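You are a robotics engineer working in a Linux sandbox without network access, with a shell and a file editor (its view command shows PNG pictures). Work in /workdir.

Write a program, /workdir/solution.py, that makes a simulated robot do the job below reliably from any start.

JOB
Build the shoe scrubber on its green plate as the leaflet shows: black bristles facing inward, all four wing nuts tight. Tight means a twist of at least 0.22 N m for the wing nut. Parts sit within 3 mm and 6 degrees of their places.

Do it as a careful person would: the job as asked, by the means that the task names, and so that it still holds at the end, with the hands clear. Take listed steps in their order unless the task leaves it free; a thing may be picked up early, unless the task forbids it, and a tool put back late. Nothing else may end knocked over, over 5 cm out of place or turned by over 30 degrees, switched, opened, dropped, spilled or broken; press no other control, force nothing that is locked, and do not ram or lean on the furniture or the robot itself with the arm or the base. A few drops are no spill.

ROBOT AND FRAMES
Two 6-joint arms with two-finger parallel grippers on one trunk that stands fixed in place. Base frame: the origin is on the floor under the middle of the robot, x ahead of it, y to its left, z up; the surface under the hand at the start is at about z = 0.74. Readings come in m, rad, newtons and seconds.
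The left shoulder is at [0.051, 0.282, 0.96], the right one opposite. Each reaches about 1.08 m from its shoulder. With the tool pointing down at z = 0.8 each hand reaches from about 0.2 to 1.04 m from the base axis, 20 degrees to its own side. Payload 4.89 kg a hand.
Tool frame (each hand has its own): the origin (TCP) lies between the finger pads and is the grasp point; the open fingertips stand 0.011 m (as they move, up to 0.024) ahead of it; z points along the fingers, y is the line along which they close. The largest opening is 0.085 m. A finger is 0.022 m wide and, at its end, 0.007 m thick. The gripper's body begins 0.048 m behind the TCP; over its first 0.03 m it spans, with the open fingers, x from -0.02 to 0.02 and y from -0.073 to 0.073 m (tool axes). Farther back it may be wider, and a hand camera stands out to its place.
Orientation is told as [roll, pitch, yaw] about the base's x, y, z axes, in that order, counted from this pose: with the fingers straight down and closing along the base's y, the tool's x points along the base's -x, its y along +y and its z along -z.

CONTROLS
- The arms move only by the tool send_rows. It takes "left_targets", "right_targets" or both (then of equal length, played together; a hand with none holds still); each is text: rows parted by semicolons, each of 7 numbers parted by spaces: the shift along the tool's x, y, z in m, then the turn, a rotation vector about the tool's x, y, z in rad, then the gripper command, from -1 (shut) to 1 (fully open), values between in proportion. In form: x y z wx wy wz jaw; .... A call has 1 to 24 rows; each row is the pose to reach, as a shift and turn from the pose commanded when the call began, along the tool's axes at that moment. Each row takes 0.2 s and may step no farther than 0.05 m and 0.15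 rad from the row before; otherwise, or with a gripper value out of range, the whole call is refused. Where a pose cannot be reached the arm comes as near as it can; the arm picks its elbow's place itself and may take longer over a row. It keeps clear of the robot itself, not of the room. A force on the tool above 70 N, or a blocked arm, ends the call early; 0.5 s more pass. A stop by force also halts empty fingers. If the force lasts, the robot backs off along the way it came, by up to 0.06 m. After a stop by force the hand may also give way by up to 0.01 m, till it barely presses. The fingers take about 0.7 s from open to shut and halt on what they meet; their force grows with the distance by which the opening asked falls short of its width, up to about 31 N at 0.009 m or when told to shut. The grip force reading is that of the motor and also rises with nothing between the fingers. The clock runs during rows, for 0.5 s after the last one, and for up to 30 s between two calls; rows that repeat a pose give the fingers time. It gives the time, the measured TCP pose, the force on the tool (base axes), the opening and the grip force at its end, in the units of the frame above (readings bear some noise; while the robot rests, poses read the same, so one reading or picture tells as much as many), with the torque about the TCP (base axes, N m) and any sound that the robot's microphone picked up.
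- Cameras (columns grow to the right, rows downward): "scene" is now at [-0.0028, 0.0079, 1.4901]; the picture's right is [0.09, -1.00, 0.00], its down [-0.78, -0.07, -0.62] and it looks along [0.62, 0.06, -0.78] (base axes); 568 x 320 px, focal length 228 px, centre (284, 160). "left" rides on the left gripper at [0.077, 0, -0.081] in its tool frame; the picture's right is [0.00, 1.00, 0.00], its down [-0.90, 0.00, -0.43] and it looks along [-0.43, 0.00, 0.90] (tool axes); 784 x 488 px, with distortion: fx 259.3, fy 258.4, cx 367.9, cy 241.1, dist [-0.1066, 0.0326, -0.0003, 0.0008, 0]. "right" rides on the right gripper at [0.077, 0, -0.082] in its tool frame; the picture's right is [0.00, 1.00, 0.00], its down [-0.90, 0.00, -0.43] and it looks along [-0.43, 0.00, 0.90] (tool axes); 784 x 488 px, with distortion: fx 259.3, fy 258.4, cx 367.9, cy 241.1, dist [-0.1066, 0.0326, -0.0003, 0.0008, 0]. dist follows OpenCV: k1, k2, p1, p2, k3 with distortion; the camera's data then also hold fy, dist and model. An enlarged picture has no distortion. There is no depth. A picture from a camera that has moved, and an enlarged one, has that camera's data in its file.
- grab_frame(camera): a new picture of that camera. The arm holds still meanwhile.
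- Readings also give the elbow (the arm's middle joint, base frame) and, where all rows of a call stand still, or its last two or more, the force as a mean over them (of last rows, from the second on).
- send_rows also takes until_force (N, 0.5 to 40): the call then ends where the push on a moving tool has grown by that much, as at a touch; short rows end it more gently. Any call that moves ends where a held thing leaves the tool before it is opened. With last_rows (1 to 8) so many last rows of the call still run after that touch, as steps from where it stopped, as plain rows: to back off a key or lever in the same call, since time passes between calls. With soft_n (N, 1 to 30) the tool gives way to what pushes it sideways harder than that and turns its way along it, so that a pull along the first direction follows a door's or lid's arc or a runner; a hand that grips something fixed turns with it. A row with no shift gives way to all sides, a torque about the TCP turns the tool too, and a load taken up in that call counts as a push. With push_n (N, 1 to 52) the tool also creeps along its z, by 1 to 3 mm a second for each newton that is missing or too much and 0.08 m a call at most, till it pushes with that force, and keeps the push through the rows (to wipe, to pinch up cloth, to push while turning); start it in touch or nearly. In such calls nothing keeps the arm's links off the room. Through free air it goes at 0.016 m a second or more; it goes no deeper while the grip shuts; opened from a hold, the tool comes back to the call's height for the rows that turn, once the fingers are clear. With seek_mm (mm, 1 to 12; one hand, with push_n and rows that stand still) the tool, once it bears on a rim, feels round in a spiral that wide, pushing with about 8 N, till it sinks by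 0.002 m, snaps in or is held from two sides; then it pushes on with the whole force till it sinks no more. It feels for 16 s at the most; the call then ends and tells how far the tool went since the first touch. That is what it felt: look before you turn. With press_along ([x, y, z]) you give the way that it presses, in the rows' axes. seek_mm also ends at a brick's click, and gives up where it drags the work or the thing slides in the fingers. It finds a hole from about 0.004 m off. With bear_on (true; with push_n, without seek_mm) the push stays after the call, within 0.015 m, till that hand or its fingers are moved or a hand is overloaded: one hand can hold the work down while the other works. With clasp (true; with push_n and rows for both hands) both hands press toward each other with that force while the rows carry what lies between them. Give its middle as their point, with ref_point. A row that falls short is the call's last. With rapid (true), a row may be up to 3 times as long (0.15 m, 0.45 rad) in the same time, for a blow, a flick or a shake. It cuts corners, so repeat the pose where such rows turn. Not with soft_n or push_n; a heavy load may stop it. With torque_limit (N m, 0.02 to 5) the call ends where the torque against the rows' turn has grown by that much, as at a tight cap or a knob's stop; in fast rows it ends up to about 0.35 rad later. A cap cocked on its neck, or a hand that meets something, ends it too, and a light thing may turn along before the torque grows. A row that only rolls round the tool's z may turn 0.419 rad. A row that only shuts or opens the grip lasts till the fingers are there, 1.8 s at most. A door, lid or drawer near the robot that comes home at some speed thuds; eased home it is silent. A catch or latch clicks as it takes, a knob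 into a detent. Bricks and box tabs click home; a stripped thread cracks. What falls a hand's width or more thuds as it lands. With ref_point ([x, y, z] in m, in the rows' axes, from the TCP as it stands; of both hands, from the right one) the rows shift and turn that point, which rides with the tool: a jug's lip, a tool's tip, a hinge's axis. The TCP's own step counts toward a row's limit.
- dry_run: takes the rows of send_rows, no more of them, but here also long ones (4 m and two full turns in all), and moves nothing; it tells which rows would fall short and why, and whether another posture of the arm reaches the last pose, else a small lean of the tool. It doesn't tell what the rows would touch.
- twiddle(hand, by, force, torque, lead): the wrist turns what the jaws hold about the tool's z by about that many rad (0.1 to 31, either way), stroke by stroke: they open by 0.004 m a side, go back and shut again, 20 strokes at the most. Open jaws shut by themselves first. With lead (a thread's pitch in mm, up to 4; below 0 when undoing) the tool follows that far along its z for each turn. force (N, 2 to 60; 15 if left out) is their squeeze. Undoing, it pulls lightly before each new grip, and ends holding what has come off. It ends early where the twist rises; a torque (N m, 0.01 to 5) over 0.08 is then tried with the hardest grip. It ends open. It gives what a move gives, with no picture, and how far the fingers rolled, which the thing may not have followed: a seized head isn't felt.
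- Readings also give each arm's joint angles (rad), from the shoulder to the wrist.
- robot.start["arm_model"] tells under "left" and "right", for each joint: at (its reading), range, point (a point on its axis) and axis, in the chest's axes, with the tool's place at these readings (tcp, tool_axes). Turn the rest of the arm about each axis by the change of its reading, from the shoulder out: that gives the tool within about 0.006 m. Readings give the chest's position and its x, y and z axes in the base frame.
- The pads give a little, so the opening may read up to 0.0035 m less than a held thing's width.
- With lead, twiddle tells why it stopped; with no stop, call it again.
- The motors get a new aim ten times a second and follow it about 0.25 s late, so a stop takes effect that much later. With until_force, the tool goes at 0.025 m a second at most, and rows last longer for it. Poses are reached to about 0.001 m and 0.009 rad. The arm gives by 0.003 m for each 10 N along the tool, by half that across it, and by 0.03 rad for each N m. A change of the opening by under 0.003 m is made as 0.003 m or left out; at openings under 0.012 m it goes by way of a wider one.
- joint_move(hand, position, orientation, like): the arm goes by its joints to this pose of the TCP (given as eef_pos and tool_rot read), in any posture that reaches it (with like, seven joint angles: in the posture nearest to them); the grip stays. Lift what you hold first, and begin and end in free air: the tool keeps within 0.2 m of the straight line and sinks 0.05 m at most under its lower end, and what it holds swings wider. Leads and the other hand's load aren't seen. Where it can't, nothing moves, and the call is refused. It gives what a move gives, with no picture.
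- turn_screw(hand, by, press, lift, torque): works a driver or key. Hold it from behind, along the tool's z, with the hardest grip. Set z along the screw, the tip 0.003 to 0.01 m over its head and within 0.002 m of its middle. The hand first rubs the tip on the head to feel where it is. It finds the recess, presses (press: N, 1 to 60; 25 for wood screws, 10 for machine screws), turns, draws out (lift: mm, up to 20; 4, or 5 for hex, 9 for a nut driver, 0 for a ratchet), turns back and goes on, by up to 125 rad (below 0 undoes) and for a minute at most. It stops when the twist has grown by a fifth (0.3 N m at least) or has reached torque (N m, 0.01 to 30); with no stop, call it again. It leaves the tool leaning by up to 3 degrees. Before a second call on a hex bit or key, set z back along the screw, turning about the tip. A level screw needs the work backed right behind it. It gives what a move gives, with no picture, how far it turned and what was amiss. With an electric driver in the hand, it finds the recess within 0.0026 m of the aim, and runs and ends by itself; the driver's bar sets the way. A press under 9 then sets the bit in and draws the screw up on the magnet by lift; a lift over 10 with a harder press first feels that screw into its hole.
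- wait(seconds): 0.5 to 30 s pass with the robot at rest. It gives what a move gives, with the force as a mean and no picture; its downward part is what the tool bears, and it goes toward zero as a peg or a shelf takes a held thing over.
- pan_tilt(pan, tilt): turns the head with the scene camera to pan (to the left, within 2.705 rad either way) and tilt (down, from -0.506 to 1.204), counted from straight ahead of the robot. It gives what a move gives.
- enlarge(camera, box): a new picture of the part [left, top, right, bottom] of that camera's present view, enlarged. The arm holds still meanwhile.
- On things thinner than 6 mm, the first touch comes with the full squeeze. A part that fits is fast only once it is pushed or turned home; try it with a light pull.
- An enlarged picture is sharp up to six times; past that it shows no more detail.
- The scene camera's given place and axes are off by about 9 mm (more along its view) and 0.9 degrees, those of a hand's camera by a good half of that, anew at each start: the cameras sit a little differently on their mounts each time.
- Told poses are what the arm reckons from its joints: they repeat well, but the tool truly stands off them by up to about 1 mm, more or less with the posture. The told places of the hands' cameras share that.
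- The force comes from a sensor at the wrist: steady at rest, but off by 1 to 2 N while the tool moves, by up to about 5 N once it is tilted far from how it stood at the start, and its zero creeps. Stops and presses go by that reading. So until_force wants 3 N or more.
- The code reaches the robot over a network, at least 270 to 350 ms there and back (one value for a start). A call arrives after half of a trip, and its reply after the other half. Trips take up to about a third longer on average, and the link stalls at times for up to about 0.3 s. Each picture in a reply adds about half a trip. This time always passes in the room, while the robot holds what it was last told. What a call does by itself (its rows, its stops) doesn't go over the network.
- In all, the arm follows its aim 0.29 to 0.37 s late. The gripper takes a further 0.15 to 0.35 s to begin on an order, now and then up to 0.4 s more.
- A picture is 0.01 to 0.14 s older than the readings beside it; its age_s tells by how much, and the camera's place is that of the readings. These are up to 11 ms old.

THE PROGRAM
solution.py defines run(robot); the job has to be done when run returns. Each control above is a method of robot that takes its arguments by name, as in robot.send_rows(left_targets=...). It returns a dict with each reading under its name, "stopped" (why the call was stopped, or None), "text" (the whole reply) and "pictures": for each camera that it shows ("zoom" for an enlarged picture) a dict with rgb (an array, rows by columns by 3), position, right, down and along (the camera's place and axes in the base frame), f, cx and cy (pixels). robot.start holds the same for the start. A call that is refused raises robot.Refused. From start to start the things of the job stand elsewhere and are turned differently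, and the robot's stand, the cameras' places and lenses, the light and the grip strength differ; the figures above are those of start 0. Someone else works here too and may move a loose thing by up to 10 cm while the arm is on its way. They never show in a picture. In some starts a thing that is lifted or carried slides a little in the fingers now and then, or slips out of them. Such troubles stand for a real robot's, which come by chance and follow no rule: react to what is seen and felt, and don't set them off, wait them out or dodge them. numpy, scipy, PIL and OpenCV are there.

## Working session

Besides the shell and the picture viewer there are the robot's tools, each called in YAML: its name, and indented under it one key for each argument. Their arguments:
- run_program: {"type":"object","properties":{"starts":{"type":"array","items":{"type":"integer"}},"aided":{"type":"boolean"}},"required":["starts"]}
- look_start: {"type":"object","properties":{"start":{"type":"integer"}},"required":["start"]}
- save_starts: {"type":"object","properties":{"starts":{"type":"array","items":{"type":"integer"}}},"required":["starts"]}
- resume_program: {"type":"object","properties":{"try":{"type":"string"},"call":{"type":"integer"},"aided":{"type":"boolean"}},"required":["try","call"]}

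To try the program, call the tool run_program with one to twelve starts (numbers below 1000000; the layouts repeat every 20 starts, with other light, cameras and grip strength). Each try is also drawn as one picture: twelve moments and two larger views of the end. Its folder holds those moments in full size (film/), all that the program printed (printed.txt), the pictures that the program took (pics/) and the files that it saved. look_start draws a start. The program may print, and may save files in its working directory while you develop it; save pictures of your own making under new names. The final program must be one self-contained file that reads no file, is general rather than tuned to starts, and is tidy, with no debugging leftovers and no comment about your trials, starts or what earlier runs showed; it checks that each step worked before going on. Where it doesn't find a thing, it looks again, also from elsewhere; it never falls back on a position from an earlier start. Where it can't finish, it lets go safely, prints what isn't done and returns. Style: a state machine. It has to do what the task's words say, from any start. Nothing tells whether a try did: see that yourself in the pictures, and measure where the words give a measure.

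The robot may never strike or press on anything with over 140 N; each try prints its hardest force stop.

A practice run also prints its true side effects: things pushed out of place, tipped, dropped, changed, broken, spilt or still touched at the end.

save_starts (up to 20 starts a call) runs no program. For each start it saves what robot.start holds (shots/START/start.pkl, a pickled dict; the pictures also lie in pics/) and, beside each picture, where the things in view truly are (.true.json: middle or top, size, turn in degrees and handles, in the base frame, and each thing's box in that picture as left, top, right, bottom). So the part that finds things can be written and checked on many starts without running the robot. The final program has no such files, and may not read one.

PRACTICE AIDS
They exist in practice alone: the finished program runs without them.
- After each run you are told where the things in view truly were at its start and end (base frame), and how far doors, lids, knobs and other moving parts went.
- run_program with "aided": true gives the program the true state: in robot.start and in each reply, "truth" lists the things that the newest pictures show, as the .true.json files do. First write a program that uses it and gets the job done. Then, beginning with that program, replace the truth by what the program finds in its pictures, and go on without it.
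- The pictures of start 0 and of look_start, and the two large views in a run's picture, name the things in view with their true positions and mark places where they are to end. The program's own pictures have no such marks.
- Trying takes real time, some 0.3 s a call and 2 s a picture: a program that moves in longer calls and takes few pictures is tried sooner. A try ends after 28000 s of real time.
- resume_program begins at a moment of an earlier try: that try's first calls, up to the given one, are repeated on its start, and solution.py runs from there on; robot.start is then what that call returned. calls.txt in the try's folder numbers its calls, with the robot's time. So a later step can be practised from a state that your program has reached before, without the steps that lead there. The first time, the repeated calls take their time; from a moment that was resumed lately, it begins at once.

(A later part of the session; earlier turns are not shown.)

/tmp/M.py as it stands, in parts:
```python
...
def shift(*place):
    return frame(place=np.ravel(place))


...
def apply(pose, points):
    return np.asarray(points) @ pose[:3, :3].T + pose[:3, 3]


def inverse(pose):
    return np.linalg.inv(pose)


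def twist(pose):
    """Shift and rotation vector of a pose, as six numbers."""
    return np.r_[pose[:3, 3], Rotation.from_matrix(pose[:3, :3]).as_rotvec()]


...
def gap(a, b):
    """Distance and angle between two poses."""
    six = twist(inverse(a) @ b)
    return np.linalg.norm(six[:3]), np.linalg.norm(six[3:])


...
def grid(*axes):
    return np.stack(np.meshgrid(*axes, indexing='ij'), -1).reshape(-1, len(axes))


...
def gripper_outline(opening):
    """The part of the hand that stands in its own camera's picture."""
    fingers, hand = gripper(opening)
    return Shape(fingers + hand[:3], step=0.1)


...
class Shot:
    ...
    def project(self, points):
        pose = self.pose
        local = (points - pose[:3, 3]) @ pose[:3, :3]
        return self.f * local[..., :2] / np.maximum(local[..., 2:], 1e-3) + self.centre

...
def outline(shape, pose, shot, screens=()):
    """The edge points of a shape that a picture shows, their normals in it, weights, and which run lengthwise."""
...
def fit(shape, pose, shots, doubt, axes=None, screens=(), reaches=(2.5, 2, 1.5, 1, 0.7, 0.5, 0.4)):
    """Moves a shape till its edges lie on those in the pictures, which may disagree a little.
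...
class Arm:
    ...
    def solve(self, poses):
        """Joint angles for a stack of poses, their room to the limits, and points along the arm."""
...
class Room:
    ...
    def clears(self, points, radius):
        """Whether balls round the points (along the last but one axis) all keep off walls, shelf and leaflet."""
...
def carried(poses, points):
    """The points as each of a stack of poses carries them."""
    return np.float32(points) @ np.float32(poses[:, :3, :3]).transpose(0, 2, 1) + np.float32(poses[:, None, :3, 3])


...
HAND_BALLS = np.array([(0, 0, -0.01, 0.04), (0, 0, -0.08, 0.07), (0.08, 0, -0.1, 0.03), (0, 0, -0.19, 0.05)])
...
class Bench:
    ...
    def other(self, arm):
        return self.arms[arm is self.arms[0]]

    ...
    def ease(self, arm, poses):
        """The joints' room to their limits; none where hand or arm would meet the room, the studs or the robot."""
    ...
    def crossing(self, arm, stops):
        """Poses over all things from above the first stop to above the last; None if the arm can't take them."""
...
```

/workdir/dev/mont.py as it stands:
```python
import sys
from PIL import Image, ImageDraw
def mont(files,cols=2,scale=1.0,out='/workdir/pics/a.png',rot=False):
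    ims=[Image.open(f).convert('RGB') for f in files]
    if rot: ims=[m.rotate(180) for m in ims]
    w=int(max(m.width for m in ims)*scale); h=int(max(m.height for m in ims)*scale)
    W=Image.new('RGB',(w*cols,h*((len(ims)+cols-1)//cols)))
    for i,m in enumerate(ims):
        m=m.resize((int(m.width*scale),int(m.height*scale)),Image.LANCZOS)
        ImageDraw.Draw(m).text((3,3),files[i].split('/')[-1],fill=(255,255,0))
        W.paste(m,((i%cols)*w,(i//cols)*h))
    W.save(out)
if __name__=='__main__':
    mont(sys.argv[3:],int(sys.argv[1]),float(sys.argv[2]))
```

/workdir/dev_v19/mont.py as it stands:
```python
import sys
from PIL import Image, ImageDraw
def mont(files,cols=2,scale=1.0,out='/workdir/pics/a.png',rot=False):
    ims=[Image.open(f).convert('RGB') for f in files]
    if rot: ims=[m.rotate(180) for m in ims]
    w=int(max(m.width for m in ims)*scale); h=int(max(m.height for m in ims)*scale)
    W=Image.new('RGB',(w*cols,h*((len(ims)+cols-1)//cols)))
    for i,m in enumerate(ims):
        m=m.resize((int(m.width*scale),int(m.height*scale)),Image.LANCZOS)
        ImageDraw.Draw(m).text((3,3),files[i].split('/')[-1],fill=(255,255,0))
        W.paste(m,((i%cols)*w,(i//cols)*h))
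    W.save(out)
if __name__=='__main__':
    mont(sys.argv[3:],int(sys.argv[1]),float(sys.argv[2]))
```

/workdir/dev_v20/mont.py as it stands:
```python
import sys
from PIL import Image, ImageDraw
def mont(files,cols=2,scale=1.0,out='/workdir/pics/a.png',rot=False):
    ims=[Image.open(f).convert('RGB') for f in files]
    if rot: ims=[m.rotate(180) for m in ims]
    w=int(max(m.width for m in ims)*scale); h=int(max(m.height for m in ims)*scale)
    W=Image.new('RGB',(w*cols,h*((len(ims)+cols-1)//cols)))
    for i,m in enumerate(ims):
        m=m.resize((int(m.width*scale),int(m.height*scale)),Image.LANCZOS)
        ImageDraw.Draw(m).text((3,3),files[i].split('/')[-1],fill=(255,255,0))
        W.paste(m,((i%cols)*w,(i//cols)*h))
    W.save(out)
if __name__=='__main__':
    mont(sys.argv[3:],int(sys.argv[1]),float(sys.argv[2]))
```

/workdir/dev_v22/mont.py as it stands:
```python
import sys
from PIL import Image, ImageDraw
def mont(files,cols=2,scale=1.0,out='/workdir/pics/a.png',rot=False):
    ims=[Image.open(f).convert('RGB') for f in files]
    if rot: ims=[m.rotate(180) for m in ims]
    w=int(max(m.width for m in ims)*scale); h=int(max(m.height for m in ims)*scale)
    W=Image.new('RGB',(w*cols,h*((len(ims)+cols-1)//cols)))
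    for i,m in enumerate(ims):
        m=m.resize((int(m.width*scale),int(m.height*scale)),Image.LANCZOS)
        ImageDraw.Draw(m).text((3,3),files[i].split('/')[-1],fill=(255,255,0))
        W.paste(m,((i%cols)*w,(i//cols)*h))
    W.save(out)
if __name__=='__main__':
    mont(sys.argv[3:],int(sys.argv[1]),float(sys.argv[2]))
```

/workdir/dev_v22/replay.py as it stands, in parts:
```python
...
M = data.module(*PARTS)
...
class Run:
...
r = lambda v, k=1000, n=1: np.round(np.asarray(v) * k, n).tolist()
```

```bash
cd /workdir; f=runs/026_start64/log.txt; sed -n 283,346p $f | cut -c1-200; ls runs/026_start64/o_02[89]* runs/026_start64/o_03[0-4]*
```

```text
  jaws 85.2 85.3
  feel from [-0.1, 18.9, -57.8, 1.0, 4.3, -0.4] to [0.2, 0.7, -0.0, 1.0, 4.6, -1.3] False [0.1, -0.4, 0.0]
  settle red brush q 0.87 moved [0.1, 0.3, -0.0] at [823.0, 346.0, 769.0] tilt 0 err [1.0, 0.2, 0.4] true tilt 0
  jaws 43.0 43.5
  feel from [0.1, 0.1, -50.3, -5.6, 0.0, 1.5] to [-0.3, 0.1, -0.1, -5.6, 1.0, 1.8] False [0.1, 0.0, 0.0]
  jaws 0 32.8
  feel from [0.0, -4.4, 13.0, 0.4, -0.8, 0.3] to [0.1, -0.6, 1.1, 0.4, -0.8, 0.3] False [0.4, -0.5, -1.4]
carry #269 t=634 cpu=74 mem=331
insert #269 t=634 cpu=74 mem=331
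  held True share 0.86 off [0.5, 0.0, 1.7, 1.7, 27.1, -5.1] w 32.8 at [676.0, 114.0, 883.0] tilt 1 err [-0.6, -0.2, -2.3] true tilt 6
  plate share 0.87 moved [0.1] [-0.5, 0.0, -0.1] at [697.0, 111.0, 788.0] tilt 0 err [0.6, 0.2, -1.4] true tilt 0
  plate share 0.79 moved [-0.0] [0.0, 0.0, -0.0] at [697.0, 111.0, 788.0] tilt 0 err [0.6, 0.2, -1.4] true tilt 0
  feel from [-2.7, -0.3, -117.0, -1.2, -0.9, -0.3] to [-0.3, 0.3, -5.0, -0.2, -0.9, -0.3] True [0.5, -0.2, -0.4]
  jaws 37.0 37.2
verify #278 t=654 cpu=75 mem=331
  jaws 85.2 85.3
  settle red brush q 0.84 moved [-0.1, 0.3, -0.0] at [647.0, 117.0, 771.0] tilt 1 err [-0.1, -0.4, 1.0] true tilt 0
choose #281 t=661 cpu=75 mem=331
  plan red brush [822.0, 390.0, 769.0] price 11.4 left  tool z [-0.0, -0.0, -1.0] lean 0
inspect #281 t=661 cpu=75 mem=331
  examine red brush q 0.83 moved 2.7 at [822.0, 392.0, 769.0] tilt 0 err [0.6, 1.0, 0.5] true tilt 0
  plan red brush [822.0, 392.0, 769.0] price 11.3 left  tool z [0.0, -0.0, -1.0] lean 0
pick #285 t=673 cpu=77 mem=331
  jaws 85.2 85.3
  feel from [0.0, -0.3, -44.1, -5.0, -0.0, 2.6] to [-0.4, 0.3, 0.0, -5.0, -0.0, 0.6] False [0.7, 0.1, 0.4]
  settle red brush q 0.81 moved [0.2, -0.1, -0.0] at [822.0, 392.0, 769.0] tilt 0 err [0.8, 0.9, 0.5] true tilt 0
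  jaws 52.0 52.5
  feel from [-0.1, 0.2, -49.9, -5.3, 1.2, 4.2] to [-0.0, 0.4, -0.7, 3.7, 1.2, 4.2] False [0.3, 0.0, 0.2]
  jaws 0 32.0
  feel from [0.1, 0.2, 14.7, 1.3, 0.4, -0.3] to [-0.4, -0.1, 0.2, 1.3, 0.4, 1.7] False [1.1, -0.4, -1.1]
carry #293 t=690 cpu=77 mem=331
insert #293 t=690 cpu=77 mem=331
  held True share 0.93 off [0.4, 0.2, 0.8, 1.0, -32.4, 0.6] w 32.0 at [717.0, 109.0, 883.0] tilt 2 err [1.1, -0.1, 2.7] true tilt 0
  plate share 0.84 moved [-0.6] [0.2, -0.3, -0.1] at [697.0, 111.0, 788.0] tilt 0 err [0.8, -0.1, -1.4] true tilt 0
  plate share 0.87 moved [-0.0] [0.0, -0.0, -0.0] at [697.0, 111.0, 788.0] tilt 0 err [0.9, -0.1, -1.4] true tilt 0
  feel from [3.3, 0.3, -116.4, 0.9, -2.4, 3.8] to [0.6, 0.3, -10.1, 1.2, -2.4, -3.2] True [0.5, -0.2, 0.8]
  feel from [-3.2, 0.0, 107.2, -0.0, -0.0, 0.0] to [0.0, -0.6, -0.0, 0.0, 5.0, 0.0] False [0.6, -0.2, -1.1]
  held True share 0.92 off [0.3, 0.2, 0.8, 1.8, -33.8, 0.6] w 32.0 at [717.0, 108.0, 882.0] tilt 0 err [-0.0, 0.1, 3.3] true tilt 2
  plate share 0.82 moved [0.2] [-0.4, 0.4, -0.2] at [696.0, 111.0, 788.0] tilt 0 err [0.5, 0.2, -1.5] true tilt 0
  plate share 0.74 moved [-0.0] [0.1, -0.1, -0.0] at [697.0, 111.0, 788.0] tilt 0 err [0.6, 0.1, -1.5] true tilt 0
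  feel from [3.6, -0.4, -117.3, 1.6, 1.2, 5.1] to [0.0, -0.1, -9.2, 1.6, -3.8, 6.1] True [1.0, -0.1, -1.0]
  feel from [-3.3, 0.0, 108.5, 0.0, 0.0, -0.0] to [-0.1, -0.2, -0.3, 0.0, 0.0, -0.0] False [0.7, 0.1, -1.1]
  held True share 0.92 off [0.4, 0.2, 0.8, 1.7, -44.5, 0.9] w 32.0 at [717.0, 109.0, 883.0] tilt 1 err [0.5, 0.8, 3.4] true tilt 1
  plate share 0.84 moved [0.1] [-0.1, 0.3, -0.1] at [697.0, 111.0, 788.0] tilt 0 err [0.5, 0.4, -1.3] true tilt 0
  plate share 0.89 moved [-0.0] [0.1, -0.1, -0.0] at [697.0, 111.0, 788.0] tilt 0 err [0.6, 0.3, -1.3] true tilt 0
  feel from [4.8, 0.5, -117.3, -1.2, 2.5, -2.5] to [-0.0, 0.3, -8.2, 0.7, -4.5, -1.5] True [0.2, -1.8, -1.4]
  feel from [-4.4, -0.1, 109.6, 0.0, -0.0, -0.0] to [0.7, -0.4, -0.4, 1.0, 9.0, 1.0] False [0.1, 0.0, -1.1]
  held True share 0.92 off [0.3, 0.2, 0.8, 1.3, -60.4, 0.4] w 32.0 at [716.0, 110.0, 883.0] tilt 1 err [0.2, 0.5, 3.2] true tilt 1
  plate share 0.81 moved [-0.0] [0.1, -0.0, -0.2] at [697.0, 111.0, 788.0] tilt 0 err [0.7, 0.3, -1.5] true tilt 0
  plate share 0.76 moved [-0.0] [0.2, -0.2, -0.0] at [697.0, 111.0, 788.0] tilt 0 err [0.8, 0.1, -1.5] true tilt 0
  feel from [6.7, 0.2, -117.9, 1.5, -2.4, -3.0] to [0.9, 0.7, -15.7, 1.4, -2.4, -2.0] True [0.6, -0.2, -1.0]
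  feel from [-5.9, 0.0, 102.1, 0.0, -0.0, 0.0] to [-0.6, -0.6, 0.4, 0.0, -0.0, 0.0] False [0.5, 0.3, -1.2]
  held True share 0.93 off [0.3, 0.4, 0.8, 1.6, -63.1, -1.3] w 32.0 at [717.0, 109.0, 883.0] tilt 0 err [0.6, -0.1, 3.1] true tilt 2
  plate share 0.78 moved [-0.1] [-0.2, 0.2, -0.2] at [697.0, 111.0, 788.0] tilt 0 err [0.6, 0.3, -1.4] true tilt 0
  plate share 0.76 moved [-0.0] [0.2, -0.1, -0.0] at [697.0, 111.0, 788.0] tilt 0 err [0.8, 0.2, -1.4] true tilt 0
  feel from [7.0, -0.3, -117.6, 1.4, 3.9, 2.2] to [0.8, -0.2, -10.5, 1.5, 0.9, 0.2] True [-0.3, 0.2, 1.0]
  feel from [-6.9, 0.0, 107.2, -0.0, 0.0, 0.0] to [0.2, -0.8, 0.2, -0.3, 2.0, 4.0] False [0.5, 0.2, -1.0]
  held True share 0.90 off [0.4, 0.2, 0.8, 1.2, -64.1, 0.3] w 32.0 at [716.0, 109.0, 883.0] tilt 1 err [0.2, 0.4, 3.0] true tilt 1
  plate share 0.77 moved [0.1] [-0.0, -0.0, -0.2] at [697.0, 111.0, 788.0] tilt 0 err [0.8, 0.2, -1.4] true tilt 0
  plate share 0.79 moved [-0.0] [0.1, -0.1, -0.0] at [697.0, 111.0, 788.0] tilt 0 err [0.9, 0.1, -1.4] true tilt 0
  feel from [7.7, -0.0, -117.8, -5.6, -4.1, -3.1] to [0.6, 0.5, -10.9, -2.7, 0.9, -2.1] True [1.4, -0.4, 0.4]
  feel from [-7.0, -0.4, 107.0, 0.0, -0.0, 0.0] to [-0.0, -0.8, 0.3, 0.0, -0.0, 0.0] False [0.5, -0.1, -1.0]
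  TROUBLE the red brush does not go home
recover #340 t=797 cpu=78 mem=331
runs/026_start64/o_0281_settle.jpg
runs/026_start64/o_0285_examine.jpg
runs/026_start64/o_0289_settle.jpg
runs/026_start64/o_0295_held.jpg
runs/026_start64/o_0296_plate.jpg
runs/026_start64/o_0297_plate.jpg
runs/026_start64/o_0303_held.jpg
runs/026_start64/o_0304_plate.jpg
runs/026_start64/o_0305_plate.jpg
runs/026_start64/o_0311_held.jpg
runs/026_start64/o_0312_plate.jpg
runs/026_start64/o_0313_plate.jpg
runs/026_start64/o_0319_held.jpg
runs/026_start64/o_0320_plate.jpg
runs/026_start64/o_0321_plate.jpg
runs/026_start64/o_0326_held.jpg
runs/026_start64/o_0327_plate.jpg
runs/026_start64/o_0328_plate.jpg
runs/026_start64/o_0334_held.jpg
runs/026_start64/o_0335_plate.jpg
runs/026_start64/o_0336_plate.jpg
runs/026_start64/o_0346_held.jpg
```

```bash
cd /workdir; f=runs/026_start67/log.txt; n=$(grep -n "TROUBLE the sleeve" $f | cut -d: -f1); sed -n $((n-36)),$((n+14))p $f | cut -c1-220
```

```text
  held True share 0.96 off [0.7, -0.0, 0.2, 0.7, 0.4, -0.1] w 17.7 at [688.0, -36.0, 876.0] tilt 0 err [-0.4, 0.7, -0.2] true tilt 1
  plate share 0.64 moved [1.9] [0.3, 0.1, -0.0] at [768.0, 60.0, 788.0] tilt 0 err [0.2, 0.3, -1.3] true tilt 0
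  plate share 0.74 moved [-0.0] [-0.1, 0.0, -0.0] at [768.0, 60.0, 788.0] tilt 0 err [0.1, 0.3, -1.3] true tilt 0
  feel from [0.1, -0.0, -104.1, 1.7, 4.4, -2.2] to [0.5, 0.2, -4.3, -3.3, -2.6, -2.2] True [2.2, 0.0, -0.2]
  jaws 29.0 28.8
verify #358 t=844 cpu=90 mem=342
  jaws 85.2 85.1
  settle sleeve q 0.91 moved [0.2, -0.5, 0.4] at [689.0, -36.0, 778.0] tilt 0 err [-0.8, -0.2, 0.7] true tilt 0
choose #361 t=850 cpu=90 mem=342
  plan sleeve [703.0, 402.0, 763.0] price 8.7 left  tool z [0.46, -0.25, -0.85] lean 0
inspect #361 t=850 cpu=90 mem=342
  feel from [0.0, 0.1, -20.1, 4.0, 5.0, -1.0] to [0.0, -0.2, -0.3, -2.0, -2.0, -1.0] False [0.0, 0.3, 1.0]
  feel from [0.3, -0.2, -19.7, 0.0, -2.0, 3.0] to [-0.4, 0.5, 0.0, 0.0, 0.0, 3.0] False [1.5, 0.1, 0.3]
  examine sleeve q 0.97 moved 1.6 at [703.0, 402.0, 764.0] tilt 0 err [-0.5, -0.1, 0.3] true tilt 0
  plan sleeve [703.0, 402.0, 764.0] price 8.7 left  tool z [0.45, -0.26, -0.85] lean 0
pick #368 t=866 cpu=91 mem=342
  jaws 85.2 85.1
  feel from [-21.9, 0.3, -35.5, -1.8, 2.0, -6.2] to [-0.1, 0.2, 0.3, 3.9, 4.0, -0.2] False [2.7, 0.0, -0.6]
  settle sleeve q 0.98 moved [-0.2, -0.0, 0.0] at [702.0, 402.0, 764.0] tilt 0 err [-0.7, -0.1, 0.4] true tilt 0
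  jaws 39.0 39.1
  feel from [-26.6, 0.4, -42.4, 3.4, 3.1, 0.7] to [0.3, -0.2, 0.4, -3.1, -1.9, -1.8] False [2.5, -0.5, 0.0]
  jaws 0 18.9
  feel from [8.1, -0.1, 12.9, -1.1, -0.7, -0.7] to [0.0, -0.1, -0.6, -1.1, -0.7, -0.7] False [2.6, 0.2, -1.6]
carry #376 t=887 cpu=92 mem=342
insert #376 t=887 cpu=92 mem=342
  held True share 0.96 off [0.3, 0.0, -0.1, 1.1, 73.0, -0.9] w 18.9 at [854.0, -29.0, 878.0] tilt 4 err [-0.7, 0.9, 0.6] true tilt 0
  plate share 0.83 moved [-2.1] [-0.2, 0.2, 0.0] at [768.0, 61.0, 788.0] tilt 0 err [-0.1, 0.5, -1.2] true tilt 0
  plate share 0.80 moved [-0.0] [-0.1, -0.0, -0.0] at [768.0, 60.0, 788.0] tilt 0 err [-0.2, 0.5, -1.2] true tilt 0
  feel from [-61.2, 0.3, -85.1, 3.1, 2.0, -1.0] to [-45.1, 0.5, -64.3, 2.5, 5.0, -1.8] True [1.4, 1.6, -1.4]
    #383 l {'push_n': 8, 'seek_mm': 3} pos [850.2, -23.5, 863.7] F [2.5, 0.2, 0.2] T [-0.08, 0.2, -0.18] w 18.9 row 2 (left hand): it sank and bears again, or is held from
        , 0.0], [0.0001, 1.0, 0.0], [0.0, 0.0, 1.0]] | head pan, tilt: [0.002, 0.902] | stopped in row 2 (left hand): it sank and bears again, or is held from two sides; the commanded pose is now the measured one
  feel from [-40.6, 0.1, -56.6, 5.6, 14.0, 9.7] to [-40.2, 0.0, -56.4, 6.6, 12.0, 9.7] True [1.5, 0.0, -0.3]
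  feel from [20.6, -0.1, 29.5, 0.0, 0.0, -0.0] to [-0.6, -0.1, 0.4, -0.4, 5.0, 0.8] False [3.4, -0.5, -1.2]
  held True share 0.97 off [0.2, -0.1, 0.5, 2.5, 241.1, -3.0] w 18.9 at [855.0, -29.0, 879.0] tilt 10 err [-0.1, -0.4, -0.4] true tilt 10
  plate share 0.72 moved [0.8] [-0.2, 0.3, -0.0] at [768.0, 61.0, 788.0] tilt 0 err [-0.4, 0.8, -1.3] true tilt 0
  plate share 0.71 moved [0.0] [0.3, -0.2, 0.0] at [768.0, 61.0, 788.0] tilt 0 err [-0.0, 0.6, -1.2] true tilt 0
  TROUBLE the sleeve does not go home
recover #389 t=909 cpu=92 mem=342
  feel from [-0.0, -0.2, 1.1, 0.0, 0.5, -0.7] to [-0.0, -0.2, 1.1, 0.0, 0.5, -0.7] False [-1.5, -1.2, -1.0]
  feel from [0.9, 0.1, 1.6, -0.7, 1.2, 0.5] to [-0.1, -0.2, 0.1, -0.7, 1.2, 0.5] False [1.7, 0.2, -1.4]
carry #393 t=917 cpu=92 mem=342
set_down #393 t=917 cpu=92 mem=342
  held True share 0.97 off [0.4, -0.0, 0.4, 2.4, 246.9, -2.7] w 18.9 at [518.0, -18.0, 878.0] tilt 0 err [-0.3, 0.2, -0.5] true tilt 1
  feel from [-104.7, 0.5, -102.2, -1.0, -0.7, 1.3] to [-23.5, 0.1, -22.5, 0.7, -0.7, 2.0] True [3.8, -0.6, -0.6]
  jaws 39.0 38.4
choose #399 t=931 cpu=92 mem=342
survey #399 t=931 cpu=92 mem=342
  jaws 85.2 85.1
  plate share 0.78 moved [-1.6] [0.4, -0.2, -0.0] at [768.0, 60.0, 788.0] tilt 0 err [0.4, 0.4, -1.3] true tilt 0
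  room {'right': -554.0, 'left': 666.0, 'front': 386.0, 'back': 1186.0, 'foot': 962.0, 'leaflet': [-142.0, 306.0]}
    plate at [768.0, 60.0, 788.0] tilt 0 err [0.4, 0.4, -1.3] true tilt 0
```

```bash
cd /workdir/dev; python mont.py 2 1 ../runs/026_start64/o_0295_held.jpg ../runs/026_start64/o_0102_held.jpg ../runs/026_start64/o_0271_held.jpg ../runs/026_start64/o_0334_held.jpg; ls ../runs/026_start64/o_*held* | head -5; grep -h -A0 "held .*w 3[12]\.[0-9] " ../runs/026*/log.txt | cut -c1-150
```

```text
../runs/026_start64/o_0102_held.jpg
../runs/026_start64/o_0271_held.jpg
../runs/026_start64/o_0295_held.jpg
../runs/026_start64/o_0303_held.jpg
../runs/026_start64/o_0311_held.jpg
  held True share 0.93 off [0.2, -0.0, 0.4, -0.2, 5.0, -1.5] w 32.0 at [614.0, 141.0, 883.0] tilt 0 err [-0.4, -0.5, 0.6] true tilt 0
--
  held True share 0.96 off [-0.1, 0.1, -0.3, 0.2, 1.5, 0.8] w 32.0 at [611.0, 92.0, 884.0] tilt 0 err [-0.5, -0.0, 0.8] true tilt 1
--
  held True share 0.89 off [-0.0, -0.0, 0.1, 0.7, -5.3, -5.5] w 32.0 at [611.0, 132.0, 882.0] tilt 1 err [0.2, -0.0, 1.4] true tilt 0
--
  held True share 0.89 off [0.3, 0.1, -0.2, 2.0, -2.9, -3.9] w 31.9 at [609.0, -25.0, 882.0] tilt 0 err [-0.0, 0.4, 0.3] true tilt 0
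--
  held True share 0.82 off [0.1, 0.2, -0.1, 1.6, -8.5, 0.0] w 31.9 at [609.0, 26.0, 882.0] tilt 1 err [-0.3, -0.1, 0.6] true tilt 0
--
  held True share 0.87 off [0.4, 0.1, 0.3, 1.8, -6.1, -2.6] w 31.9 at [608.0, -14.0, 883.0] tilt 1 err [-0.0, -0.4, 0.9] true tilt 0
--
  held True share 0.92 off [-0.3, -0.0, 0.0, -0.6, 0.5, -0.4] w 32.0 at [640.0, 27.0, 884.0] tilt 0 err [-0.3, 0.3, 1.0] true tilt 0
--
  held True share 0.84 off [0.0, 0.0, 0.3, 0.2, -4.1, -0.6] w 32.0 at [633.0, 77.0, 882.0] tilt 0 err [-0.1, -0.4, 0.9] true tilt 0
--
  held True share 0.92 off [0.3, -0.1, -0.8, -1.0, 3.0, -4.8] w 32.0 at [637.0, 36.0, 883.0] tilt 0 err [-0.6, -0.7, 0.7] true tilt 0
--
  held True share 0.91 off [0.2, 0.3, -0.1, 2.2, -4.1, 2.5] w 32.0 at [668.0, 115.0, 882.0] tilt 0 err [0.8, 0.4, 0.3] true tilt 0
--
  held True share 0.86 off [0.5, 0.0, 1.7, 1.7, 27.1, -5.1] w 32.8 at [676.0, 114.0, 883.0] tilt 1 err [-0.6, -0.2, -2.3] true tilt 6
--
  held True share 0.93 off [0.4, 0.2, 0.8, 1.0, -32.4, 0.6] w 32.0 at [717.0, 109.0, 883.0] tilt 2 err [1.1, -0.1, 2.7] true tilt 0
--
  held True share 0.92 off [0.3, 0.2, 0.8, 1.8, -33.8, 0.6] w 32.0 at [717.0, 108.0, 882.0] tilt 0 err [-0.0, 0.1, 3.3] true tilt 2
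--
  held True share 0.92 off [0.4, 0.2, 0.8, 1.7, -44.5, 0.9] w 32.0 at [717.0, 109.0, 883.0] tilt 1 err [0.5, 0.8, 3.4] true tilt 1
--
  held True share 0.92 off [0.3, 0.2, 0.8, 1.3, -60.4, 0.4] w 32.0 at [716.0, 110.0, 883.0] tilt 1 err [0.2, 0.5, 3.2] true tilt 1
--
  held True share 0.93 off [0.3, 0.4, 0.8, 1.6, -63.1, -1.3] w 32.0 at [717.0, 109.0, 883.0] tilt 0 err [0.6, -0.1, 3.1] true tilt 2
--
  held True share 0.90 off [0.4, 0.2, 0.8, 1.2, -64.1, 0.3] w 32.0 at [716.0, 109.0, 883.0] tilt 1 err [0.2, 0.4, 3.0] true tilt 1
--
  held True share 0.87 off [0.3, 0.2, 0.8, 1.9, -60.0, 1.2] w 32.0 at [467.0, 79.0, 884.0] tilt 0 err [1.0, 0.0, 2.8] true tilt 2
--
  held True share 0.93 off [0.2, 0.4, -0.1, 1.3, 2.0, 2.7] w 32.0 at [716.0, 109.0, 883.0] tilt 0 err [0.2, 0.3, 0.3] true tilt 0
--
  held True share 0.85 off [-0.1, 0.1, 0.0, 1.8, 3.0, -1.3] w 32.0 at [795.0, 89.0, 883.0] tilt 0 err [-0.4, -0.3, 0.6] true tilt 1
--
  held True share 0.85 off [0.4, -0.0, -0.3, -0.0, 0.7, -0.2] w 32.0 at [773.0, 79.0, 883.0] tilt 0 err [-0.2, -0.4, 0.0] true tilt 0
--
  held True share 0.85 off [0.1, 0.0, 0.3, 0.8, 4.9, 1.6] w 32.0 at [773.0, 39.0, 882.0] tilt 0 err [-0.3, 0.3, 0.1] true tilt 1
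--
  held True share 0.91 off [0.2, 0.1, 0.1, 0.9, 3.4, 3.5] w 32.0 at [661.0, -25.0, 882.0] tilt 0 err [0.5, 0.5, 0.3] true tilt 1
--
  held True share 0.84 off [0.1, -0.0, -0.4, -0.0, -7.4, -3.8] w 32.0 at [657.0, 25.0, 882.0] tilt 0 err [-0.0, -0.1, 1.0] true tilt 0
--
  held True share 0.90 off [0.4, 0.0, -0.4, 1.2, 8.1, 1.3] w 32.0 at [661.0, -15.0, 883.0] tilt 0 err [0.6, 0.2, 0.8] true tilt 0
--
  held True share 0.87 off [0.0, -0.3, -0.2, -2.3, -1.9, 4.8] w 32.0 at [727.0, -10.0, 884.0] tilt 0 err [-0.7, 0.4, 0.6] true tilt 0
--
  held True share 0.91 off [-0.0, -0.1, -0.3, -2.2, -11.1, 6.2] w 32.0 at [736.0, -8.0, 883.0] tilt 1 err [-0.4, -0.5, 0.8] true tilt 1
--
  held True share 0.87 off [-0.2, -0.1, -0.4, -1.8, -0.7, 2.4] w 32.0 at [776.0, -10.0, 882.0] tilt 0 err [0.1, -0.6, 0.1] true tilt 0
--
  held True share 0.83 off [-0.0, -0.1, 0.6, -2.0, 13.9, -0.2] w 31.9 at [701.0, 174.0, 882.0] tilt 1 err [0.4, -0.4, 0.0] true tilt 0
--
  held True share 0.78 off [-0.5, -0.1, 0.2, -0.4, 23.9, -3.6] w 31.9 at [703.0, 164.0, 883.0] tilt 1 err [0.1, 0.1, 0.4] true tilt 0
--
  held True share 0.87 off [0.2, -0.0, -0.3, -0.8, 21.7, -1.8] w 31.9 at [703.0, 124.0, 883.0] tilt 1 err [0.1, -0.4, 1.2] true tilt 0
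--
  held True share 0.87 off [0.3, -0.3, -0.1, -2.9, 1.2, 3.3] w 32.0 at [586.0, -30.0, 883.0] tilt 0 err [-0.2, -1.0, 0.3] true tilt 0
--
  held True share 0.84 off [0.0, -0.3, 0.2, -2.9, 0.5, 3.7] w 32.0 at [589.0, 19.0, 883.0] tilt 0 err [-0.2, -0.0, 0.7] true tilt 0
--
  held True share 0.82 off [0.1, -0.3, 0.2, -2.2, -5.4, -2.3] w 32.0 at [587.0, -20.0, 883.0] tilt 0 err [-0.6, -0.7, 0.9] true tilt 1
```

View /workdir/pics/a.png

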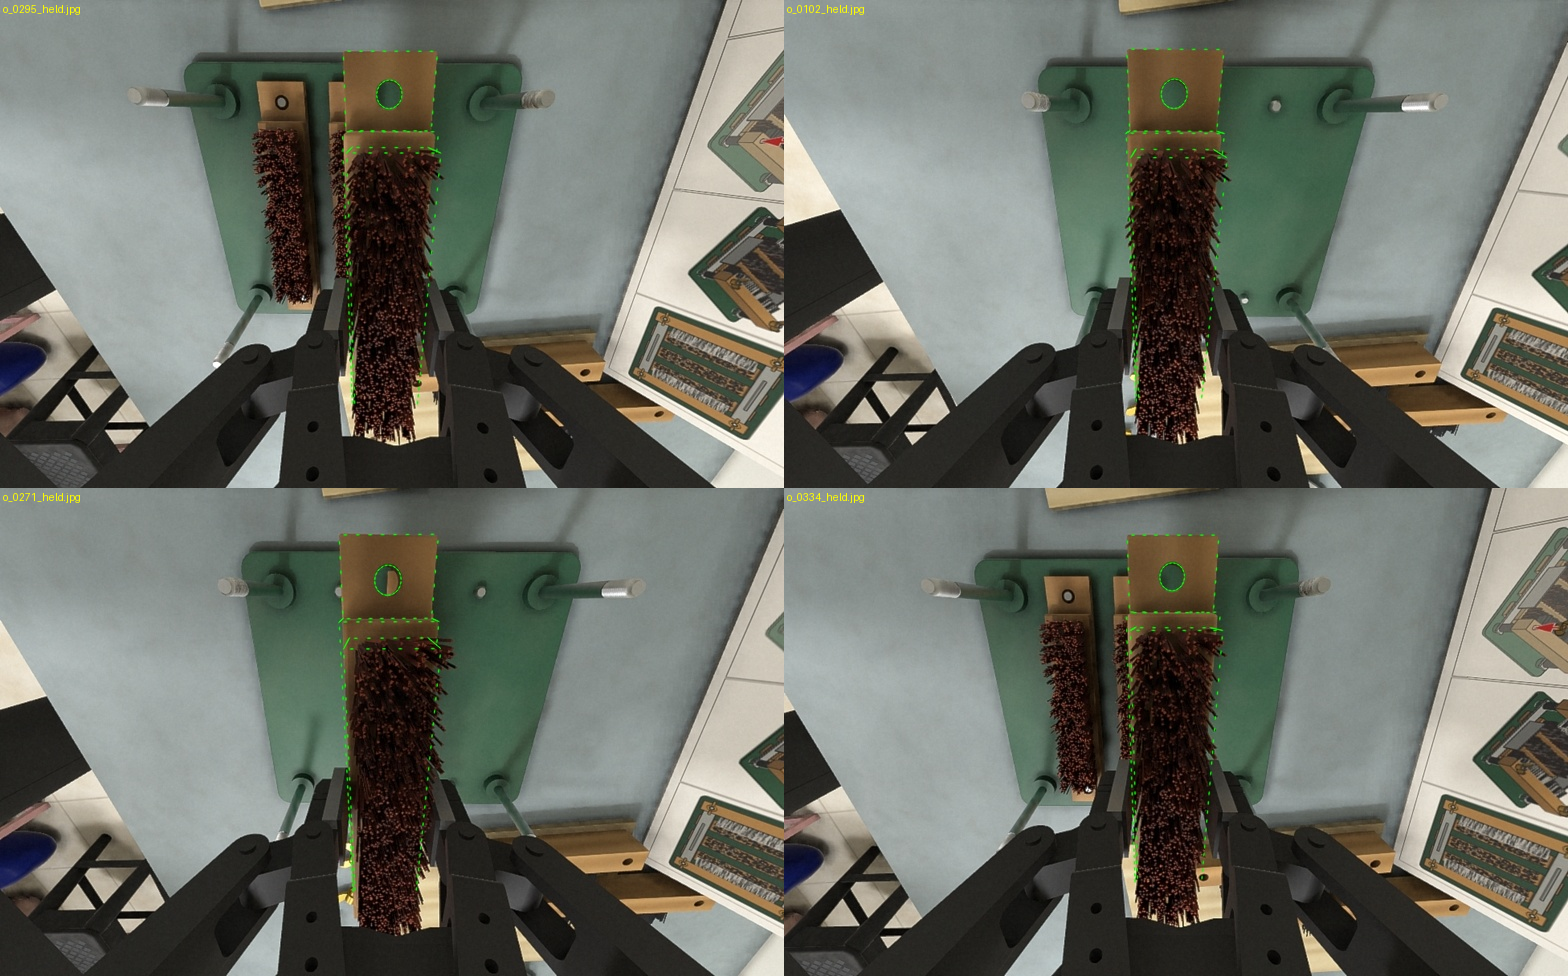

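```bash
cd /workdir; show(){ f=runs/$1/log.txt; for n in $(grep -n "TROUBLE" $f | cut -d: -f1); do sed -n $((n-$2)),$((n+$3))p $f | cut -c1-200 | grep -v "^    [a-z]"; echo ------; done; }; show 026_start60 12 3; show 026_start63 14 8; head -8 runs/026_start73/log.txt
```

```text
  jaws 39.0 39.3
verify #126 t=299 cpu=41 mem=337
  jaws 85.2 85.3
  settle red brush q 0.88 moved [-0.2, 0.4, -0.1] at [614.0, 162.0, 771.0] tilt 1 err [-0.7, -0.1, 0.9] true tilt 0
choose #129 t=304 cpu=41 mem=337
  plan scraper bar [670.0, -270.0, 765.0] price 4.1 right  tool z [0.0, -0.0, -1.0] lean 0
  plan scraper bar [706.0, 511.0, 763.0] price 3.6 left  tool z [-0.0, -0.0, -1.0] lean 0
inspect #129 t=304 cpu=42 mem=337
  examine scraper bar q 0.87 moved 2.0 at [708.0, 514.0, 764.0] tilt 10 err [-0.2, 0.6, -0.9] true tilt 10
  plan scraper bar [708.0, 514.0, 764.0] price 4.4 left  tool z [0.0, -0.17, -0.99] lean 0
pick #134 t=317 cpu=43 mem=337
  jaws 85.2 85.3
  TROUBLE there is no free way for the left arm
recover #135 t=320 cpu=43 mem=337
  feel from [-0.0, 0.1, 30.0, 0.4, -0.6, 0.2] to [0.3, 0.2, 0.1, 0.4, -0.6, 0.2] False [0.7, -0.4, -0.5]
  feel from [0.2, 0.1, 0.1, 0.3, -0.4, 0.1] to [0.1, 0.1, 0.2, 0.3, -0.4, 0.1] False [0.6, -0.4, -0.4]
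------
choose #157 t=358 cpu=47 mem=341
  plan scraper bar [670.0, -270.0, 764.0] price 4.1 right  tool z [-0.0, 0.0, -1.0] lean 0
  plan scraper bar [708.0, 514.0, 764.0] price 7.3 left  tool z [-0.0, -0.16, -0.99] lean 0
inspect #157 t=358 cpu=48 mem=341
  examine scraper bar q 0.84 moved 1.2 at [670.0, -270.0, 765.0] tilt 0 err [-0.1, 0.1, -0.5] true tilt 0
  plan scraper bar [670.0, -270.0, 765.0] price 4.1 right  tool z [-0.0, 0.0, -1.0] lean 0
pick #161 t=370 cpu=49 mem=341
  jaws 85.2 84.8
  feel from [0.1, 0.1, -37.4, 2.0, 2.0, 1.2] to [-0.0, -0.0, -0.4, 2.0, 2.0, 1.2] False [-0.3, 0.5, 0.6]
  settle scraper bar q 0.19 moved [-0.1, -0.0, 0.0] at [670.0, -270.0, 766.0] tilt 0 err [27.8, -11.9, -0.5] true tilt 0
  TROUBLE the scraper bar has moved
recover #165 t=378 cpu=49 mem=341
  feel from [-0.1, -0.1, 0.3, 1.2, 0.7, -0.0] to [-0.1, -0.1, 0.3, 1.2, 0.7, -0.0] False [0.9, -0.3, 1.0]
  feel from [-0.1, -0.0, 29.8, 0.7, 0.7, 0.4] to [0.1, -0.1, 0.1, 0.7, 0.7, 0.4] False [-0.5, 0.1, -0.2]
------
  examine scraper bar q 0.97 moved 1.2 at [766.0, -384.0, 745.0] tilt 105 err [1.3, -0.1, -1.2] true tilt 105
  plan scraper bar [766.0, -384.0, 745.0] price 34.8 right spare tool z [0.0, 0.26, -0.97] lean 0
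pick #160 t=392 cpu=45 mem=336
  jaws 85.2 85.3
  feel from [0.4, 18.2, -66.1, 3.2, 0.5, -1.9] to [0.2, -0.6, -0.1, 3.2, 0.5, -1.9] False [-0.4, 0.3, 1.3]
  settle scraper bar q 0.66 moved [0.1, 0.3, 0.1] at [766.0, -384.0, 745.0] tilt 105 err [1.3, 0.2, -1.1] true tilt 105
  jaws 24.0 24.5
  feel from [0.1, -0.8, -49.8, 4.0, 3.9, -3.5] to [-0.1, 0.2, -0.7, 4.0, 3.9, -3.5] False [-0.4, 0.6, 0.7]
  jaws 0 4.1
  feel from [0.0, -3.8, 14.2, 1.4, 0.2, -1.6] to [-0.0, -0.1, -0.2, 0.4, -2.7, -2.3] False [-0.2, 0.4, -1.4]
carry #168 t=412 cpu=45 mem=336
hand_over #168 t=412 cpu=45 mem=336
  held True share 0.96 off [-0.2, -0.0, 1.1, 0.3, -25.0, 0.5] w 4.1 at [386.0, 54.0, 921.0] tilt 45 err [0.0, 1.9, -2.3] true tilt 45
  jaws 85.2 85.3
  TROUBLE the other hand does not see the scraper bar
recover #174 t=428 cpu=45 mem=336
  feel from [-0.0, 0.0, 30.0, -0.2, 0.5, 0.1] to [0.2, 0.5, -0.4, -0.1, -1.0, -1.3] False [2.4, 1.4, 1.0]
  feel from [0.1, 0.3, -0.2, -0.1, -0.6, -0.8] to [-0.0, 0.3, -0.1, -0.1, -0.6, -0.8] False [2.1, 1.5, 1.3]
  feel from [0.1, -0.3, 0.3, -0.5, 1.3, -0.4] to [0.1, -0.3, 0.3, -0.5, 1.3, -0.4] False [-0.3, 2.3, 0.1]
carry #179 t=437 cpu=45 mem=336
set_down #179 t=437 cpu=45 mem=336
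  held True share 0.98 off [-0.2, -0.0, 1.1, -2.7, -21.8, -2.2] w 4.1 at [386.0, -20.0, 869.0] tilt 105 err [1.3, 0.9, -2.8] true tilt 105
  feel from [3.2, 37.1, -140.1, -2.7, 0.8, 2.3] to [0.6, 8.3, -30.0, -2.7, -0.6, -0.1] True [-0.7, 0.4, -0.9]
------
inspect #206 t=499 cpu=48 mem=336
  examine scraper bar q 0.97 moved 1.0 at [386.0, -20.0, 745.0] tilt 105 err [0.8, 0.1, -1.2] true tilt 105
  plan scraper bar [386.0, -20.0, 745.0] price 39.2 right spare tool z [0.0, 0.26, -0.97] lean 0
pick #210 t=512 cpu=50 mem=336
  jaws 85.2 85.3
  feel from [-0.3, 17.0, -66.2, -0.8, 4.7, 1.7] to [-0.4, -0.0, -0.2, -0.8, -4.0, -0.6] False [0.0, 0.2, 0.5]
  settle scraper bar q 0.99 moved [-0.6, 0.4, 0.1] at [385.0, -19.0, 745.0] tilt 105 err [0.2, 0.5, -1.2] true tilt 105
  jaws 24.0 23.5
  feel from [-1.1, -0.3, -50.1, 1.0, -2.5, -1.9] to [0.2, -0.4, 0.0, 1.0, -2.5, -1.9] False [-0.3, 0.9, 0.9]
  jaws 0 4.1
  feel from [0.1, -4.0, 14.7, 0.3, -0.6, -1.8] to [0.3, 0.1, -0.2, 0.3, 0.8, 0.6] False [-0.7, 1.0, -1.7]
carry #218 t=532 cpu=50 mem=336
hand_over #218 t=532 cpu=50 mem=336
  held True share 0.97 off [-0.6, 0.1, -0.7, -0.9, -6.4, 5.6] w 4.1 at [386.0, 52.0, 922.0] tilt 45 err [0.1, 0.7, -1.4] true tilt 45
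  TROUBLE there is no free way for the left arm
recover #221 t=542 cpu=50 mem=336
  feel from [-0.2, 0.1, -0.1, -1.1, -0.7, -0.0] to [-0.2, 0.1, -0.1, -1.1, -0.7, -0.0] False [0.0, -1.2, -0.6]
  feel from [0.2, -0.2, 0.0, -0.1, -0.4, 0.6] to [0.2, -0.2, 0.0, -0.1, -0.4, 0.6] False [-0.9, 1.8, 0.1]
carry #225 t=549 cpu=50 mem=336
set_down #225 t=549 cpu=50 mem=336
  held True share 0.99 off [-0.8, 0.0, -0.7, -2.6, -20.8, -2.7] w 4.1 at [386.0, -20.0, 868.0] tilt 105 err [1.1, 0.6, -2.8] true tilt 105
  feel from [3.0, 36.3, -138.0, 2.8, -0.4, -2.7] to [0.1, 7.5, -28.9, 2.8, -0.4, -2.7] True [-0.2, 0.7, -1.6]
  jaws 24.0 24.1
------
locate #0 t=0 cpu=1 mem=101
  TROUBLE the table and the leaflet are not made out
recover #4 t=8 cpu=1 mem=121
locate #4 t=8 cpu=1 mem=121
calibrate #8 t=12 cpu=1 mem=122
  jaws 0 0.0
  jaws 85.2 85.1
  seam -1.59
```

```bash
cd /workdir/dev; cat > t31.py <<'E'
from replay import *
import sys
Z=M.Z
def why(b, arm, poses):
    poses=np.array(poses); J, ease, links = arm.solve(poses)
    balls, radii = np.concatenate([M.carried(poses, M.HAND_BALLS[:, :3]), links], 1), np.r_[M.HAND_BALLS[:, 3], M.LINK_RADII]
    e=b.ease(arm,poses)
    for k in np.flatnonzero(e<=0)[:3]:
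        print('   bad',k,len(poses), r(poses[k,:3,3],1000,0), 'J', r(J[k],1,2), 'ease', r(ease[k],1,2), 'room', [bool(b.room.clears(balls[k,i:i+1], radii[i])) for i in range(len(radii))], 'low', r(links[k,:,2]-M.LINK_RADII-M.TABLE,1000,0))
for name,n in (('026_start60',135),('026_start63',221)):
    job=Run(name).job(n,'recover'); b=job.bench; arm,goal=b.errand
    print(name, arm.name, r(arm.aim[:3,3]), r(arm.solve(arm.aim[None])[0],1,2), r(goal[:3,3]), r(arm.solve(goal[None])[0],1,2), b.ease(arm,goal[None]), vars(b.room))
    e0=b.ease
    def spy(a,p):
        b.ease=e0; why(b,a,p); b.ease=spy; return e0(a,p)
    b.ease=spy
    print(b.crossing(arm,[arm.aim,goal]) is not None)
R=Run('026_start63'); print(R.pics.get(174), R.pics.get(173))
E
python t31.py
```

```text
026_start60 left [684.5, 489.3, 937.2] [[-0.33, 0.39, 1.64, 2.03, 1.57, 0.47]] [728.0, 533.5, 833.1] [[-0.42, 0.63, 1.55, 2.11, 1.42, -0.05]] [-1.] {'right': np.float64(-0.5019999999999998), 'left': np.float64(0.7140000000000013), 'front': np.float64(0.22600000000000012), 'back': np.float64(1.054000000000001), 'foot': np.float64(0.8180000000000006), 'leaflet': (np.float64(-0.10599999999999943), np.float64(0.346000000000001))}
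   bad 6 7 [728.0, 534.0, 882.0] J [-0.42, 0.57, 1.51, 2.01, 1.42, -0.05] ease 1.1 room [True, True, True, True, True, True, False, True, True, True] low [326.0, 332.0, 332.0, 390.0, 438.0, 508.0]
False
026_start63 left [279.9, 410.3, 1100.2] [[-0.61, -0.81, 2.15, 1.34, 1.57, -0.61]] [411.7, 109.3, 978.8] [[0.02, -0.14, 2.35, 2.21, 0.78, -3.12]] [-0.06436573] {'right': np.float64(-0.5539999999999998), 'left': np.float64(0.6660000000000013), 'front': np.float64(0.22200000000000011), 'back': np.float64(1.042000000000001), 'foot': np.float64(0.8140000000000006), 'leaflet': (np.float64(-0.12599999999999945), np.float64(0.31000000000000094))}
   bad 30 31 [412.0, 109.0, 979.0] J [0.02, -0.14, 2.35, 2.21, 0.78, -3.12] ease -0.06 room [True, True, True, True, True, True, True, True, True, True] low [355.0, 354.0, 354.0, 422.0, 480.0, 571.0]
False
/workdir/runs/026_start63/pics/210_zoom.png None
```

```bash
cd /workdir/dev; cat > t32.py <<'E'
from replay import *
R=Run('026_start63'); job=R.job(174,'recover'); giver=job.arm; taker=job.bench.other(giver); thing=giver.held
shot=R.shot(174,taker,0.0852)
scr=[(M.gripper_outline(round(giver.width / M.MM)), giver.pose)]
im=np.uint8(shot.rgb).copy()
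def draw(pose,c):
    p,n,w,_=M.outline(thing.shape,pose,shot,scr)
    for q in shot.project(p): cv2.circle(im,tuple(np.int32(q*16)),16,c,-1,cv2.LINE_AA,4)
p0=giver.pose@giver.in_hand
p0=min([p0@s for s in M.HALF_TURNS],key=lambda p:M.gap(p,thing.pose)[1])
draw(p0,(0,255,0))
for reaches in ((2.5, 2, 1.5, 1, 0.7, 0.5, 0.4),(4,3,2.5, 2, 1.5, 1, 0.7, 0.5, 0.4)):
    pose,share=M.fit(thing.shape,p0,[shot],(0.0015,)*3+(0.02,)*3,screens=scr,reaches=reaches); print(share, r(pose[:3,3]-p0[:3,3]), r(M.twist(M.inverse(p0)@pose)))
for d in M.grid([-.003,0,.003],[-.003,0,.003],[-.003,0,.003]):
    pose,share=M.fit(thing.shape,M.shift(d)@p0,[shot],(0.0015,)*3+(0.02,)*3,screens=scr); print(r(d), round(share,2), r(M.apply(pose,thing.shape.middle)-M.apply(p0,thing.shape.middle)))
cv2.imwrite('/workdir/pics/a.png',cv2.resize(im[...,::-1],None,fx=1.6,fy=1.6))
E
python t32.py
```

```text
0.3688459975952201 [0.2, -0.4, 0.1] [0.2, -0.3, -0.2, -2.7, -1.2, 4.2]
0.35943756279824773 [0.2, -0.3, 0.4] [0.2, -0.5, 0.1, -2.3, 1.7, 6.1]
[-3.0, -3.0, -3.0] 0.3 [-3.0, -3.0, -3.0]
[-3.0, -3.0, 0.0] 0.3 [-2.8, -3.6, 1.2]
[-3.0, -3.0, 3.0] 0.37 [-3.0, -2.6, 2.3]
[-3.0, 0.0, -3.0] 0.25 [-3.1, 0.4, -3.1]
[-3.0, 0.0, 0.0] 0.29 [-2.8, -0.0, 0.2]
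[-3.0, 0.0, 3.0] 0.65 [-3.0, -0.9, 3.8]
[-3.0, 3.0, -3.0] 0.35 [-3.0, 2.6, -2.5]
[-3.0, 3.0, 0.0] 0.34 [-2.8, 3.5, -0.3]
[-3.0, 3.0, 3.0] 0.31 [-3.0, 2.5, 3.3]
[0.0, -3.0, -3.0] 0.36 [-0.2, -3.2, -3.1]
[0.0, -3.0, 0.0] 0.89 [0.4, -3.3, 1.5]
[0.0, -3.0, 3.0] 0.89 [-0.1, -2.5, 2.4]
[0.0, 0.0, -3.0] 0.36 [0.0, 0.6, -2.5]
[0.0, 0.0, 0.0] 0.37 [0.1, -0.3, 0.0]
[0.0, 0.0, 3.0] 0.85 [0.0, -1.6, 3.2]
[0.0, 3.0, -3.0] 0.45 [-0.2, 2.7, -2.4]
[0.0, 3.0, 0.0] 0.35 [-0.4, 2.9, -0.3]
[0.0, 3.0, 3.0] 0.33 [0.5, 2.4, 3.0]
[3.0, -3.0, -3.0] 0.31 [3.2, -2.9, -2.9]
[3.0, -3.0, 0.0] 0.58 [2.5, -3.9, 1.0]
[3.0, -3.0, 3.0] 0.79 [1.6, -2.8, 2.2]
[3.0, 0.0, -3.0] 0.33 [2.6, 0.2, -3.2]
[3.0, 0.0, 0.0] 0.36 [1.8, -0.3, -0.1]
[3.0, 0.0, 3.0] 0.44 [2.2, -0.7, 4.1]
[3.0, 3.0, -3.0] 0.34 [3.0, 2.6, -2.4]
[3.0, 3.0, 0.0] 0.31 [3.2, 3.2, 0.1]
[3.0, 3.0, 3.0] 0.32 [2.6, 2.7, 3.3]
```

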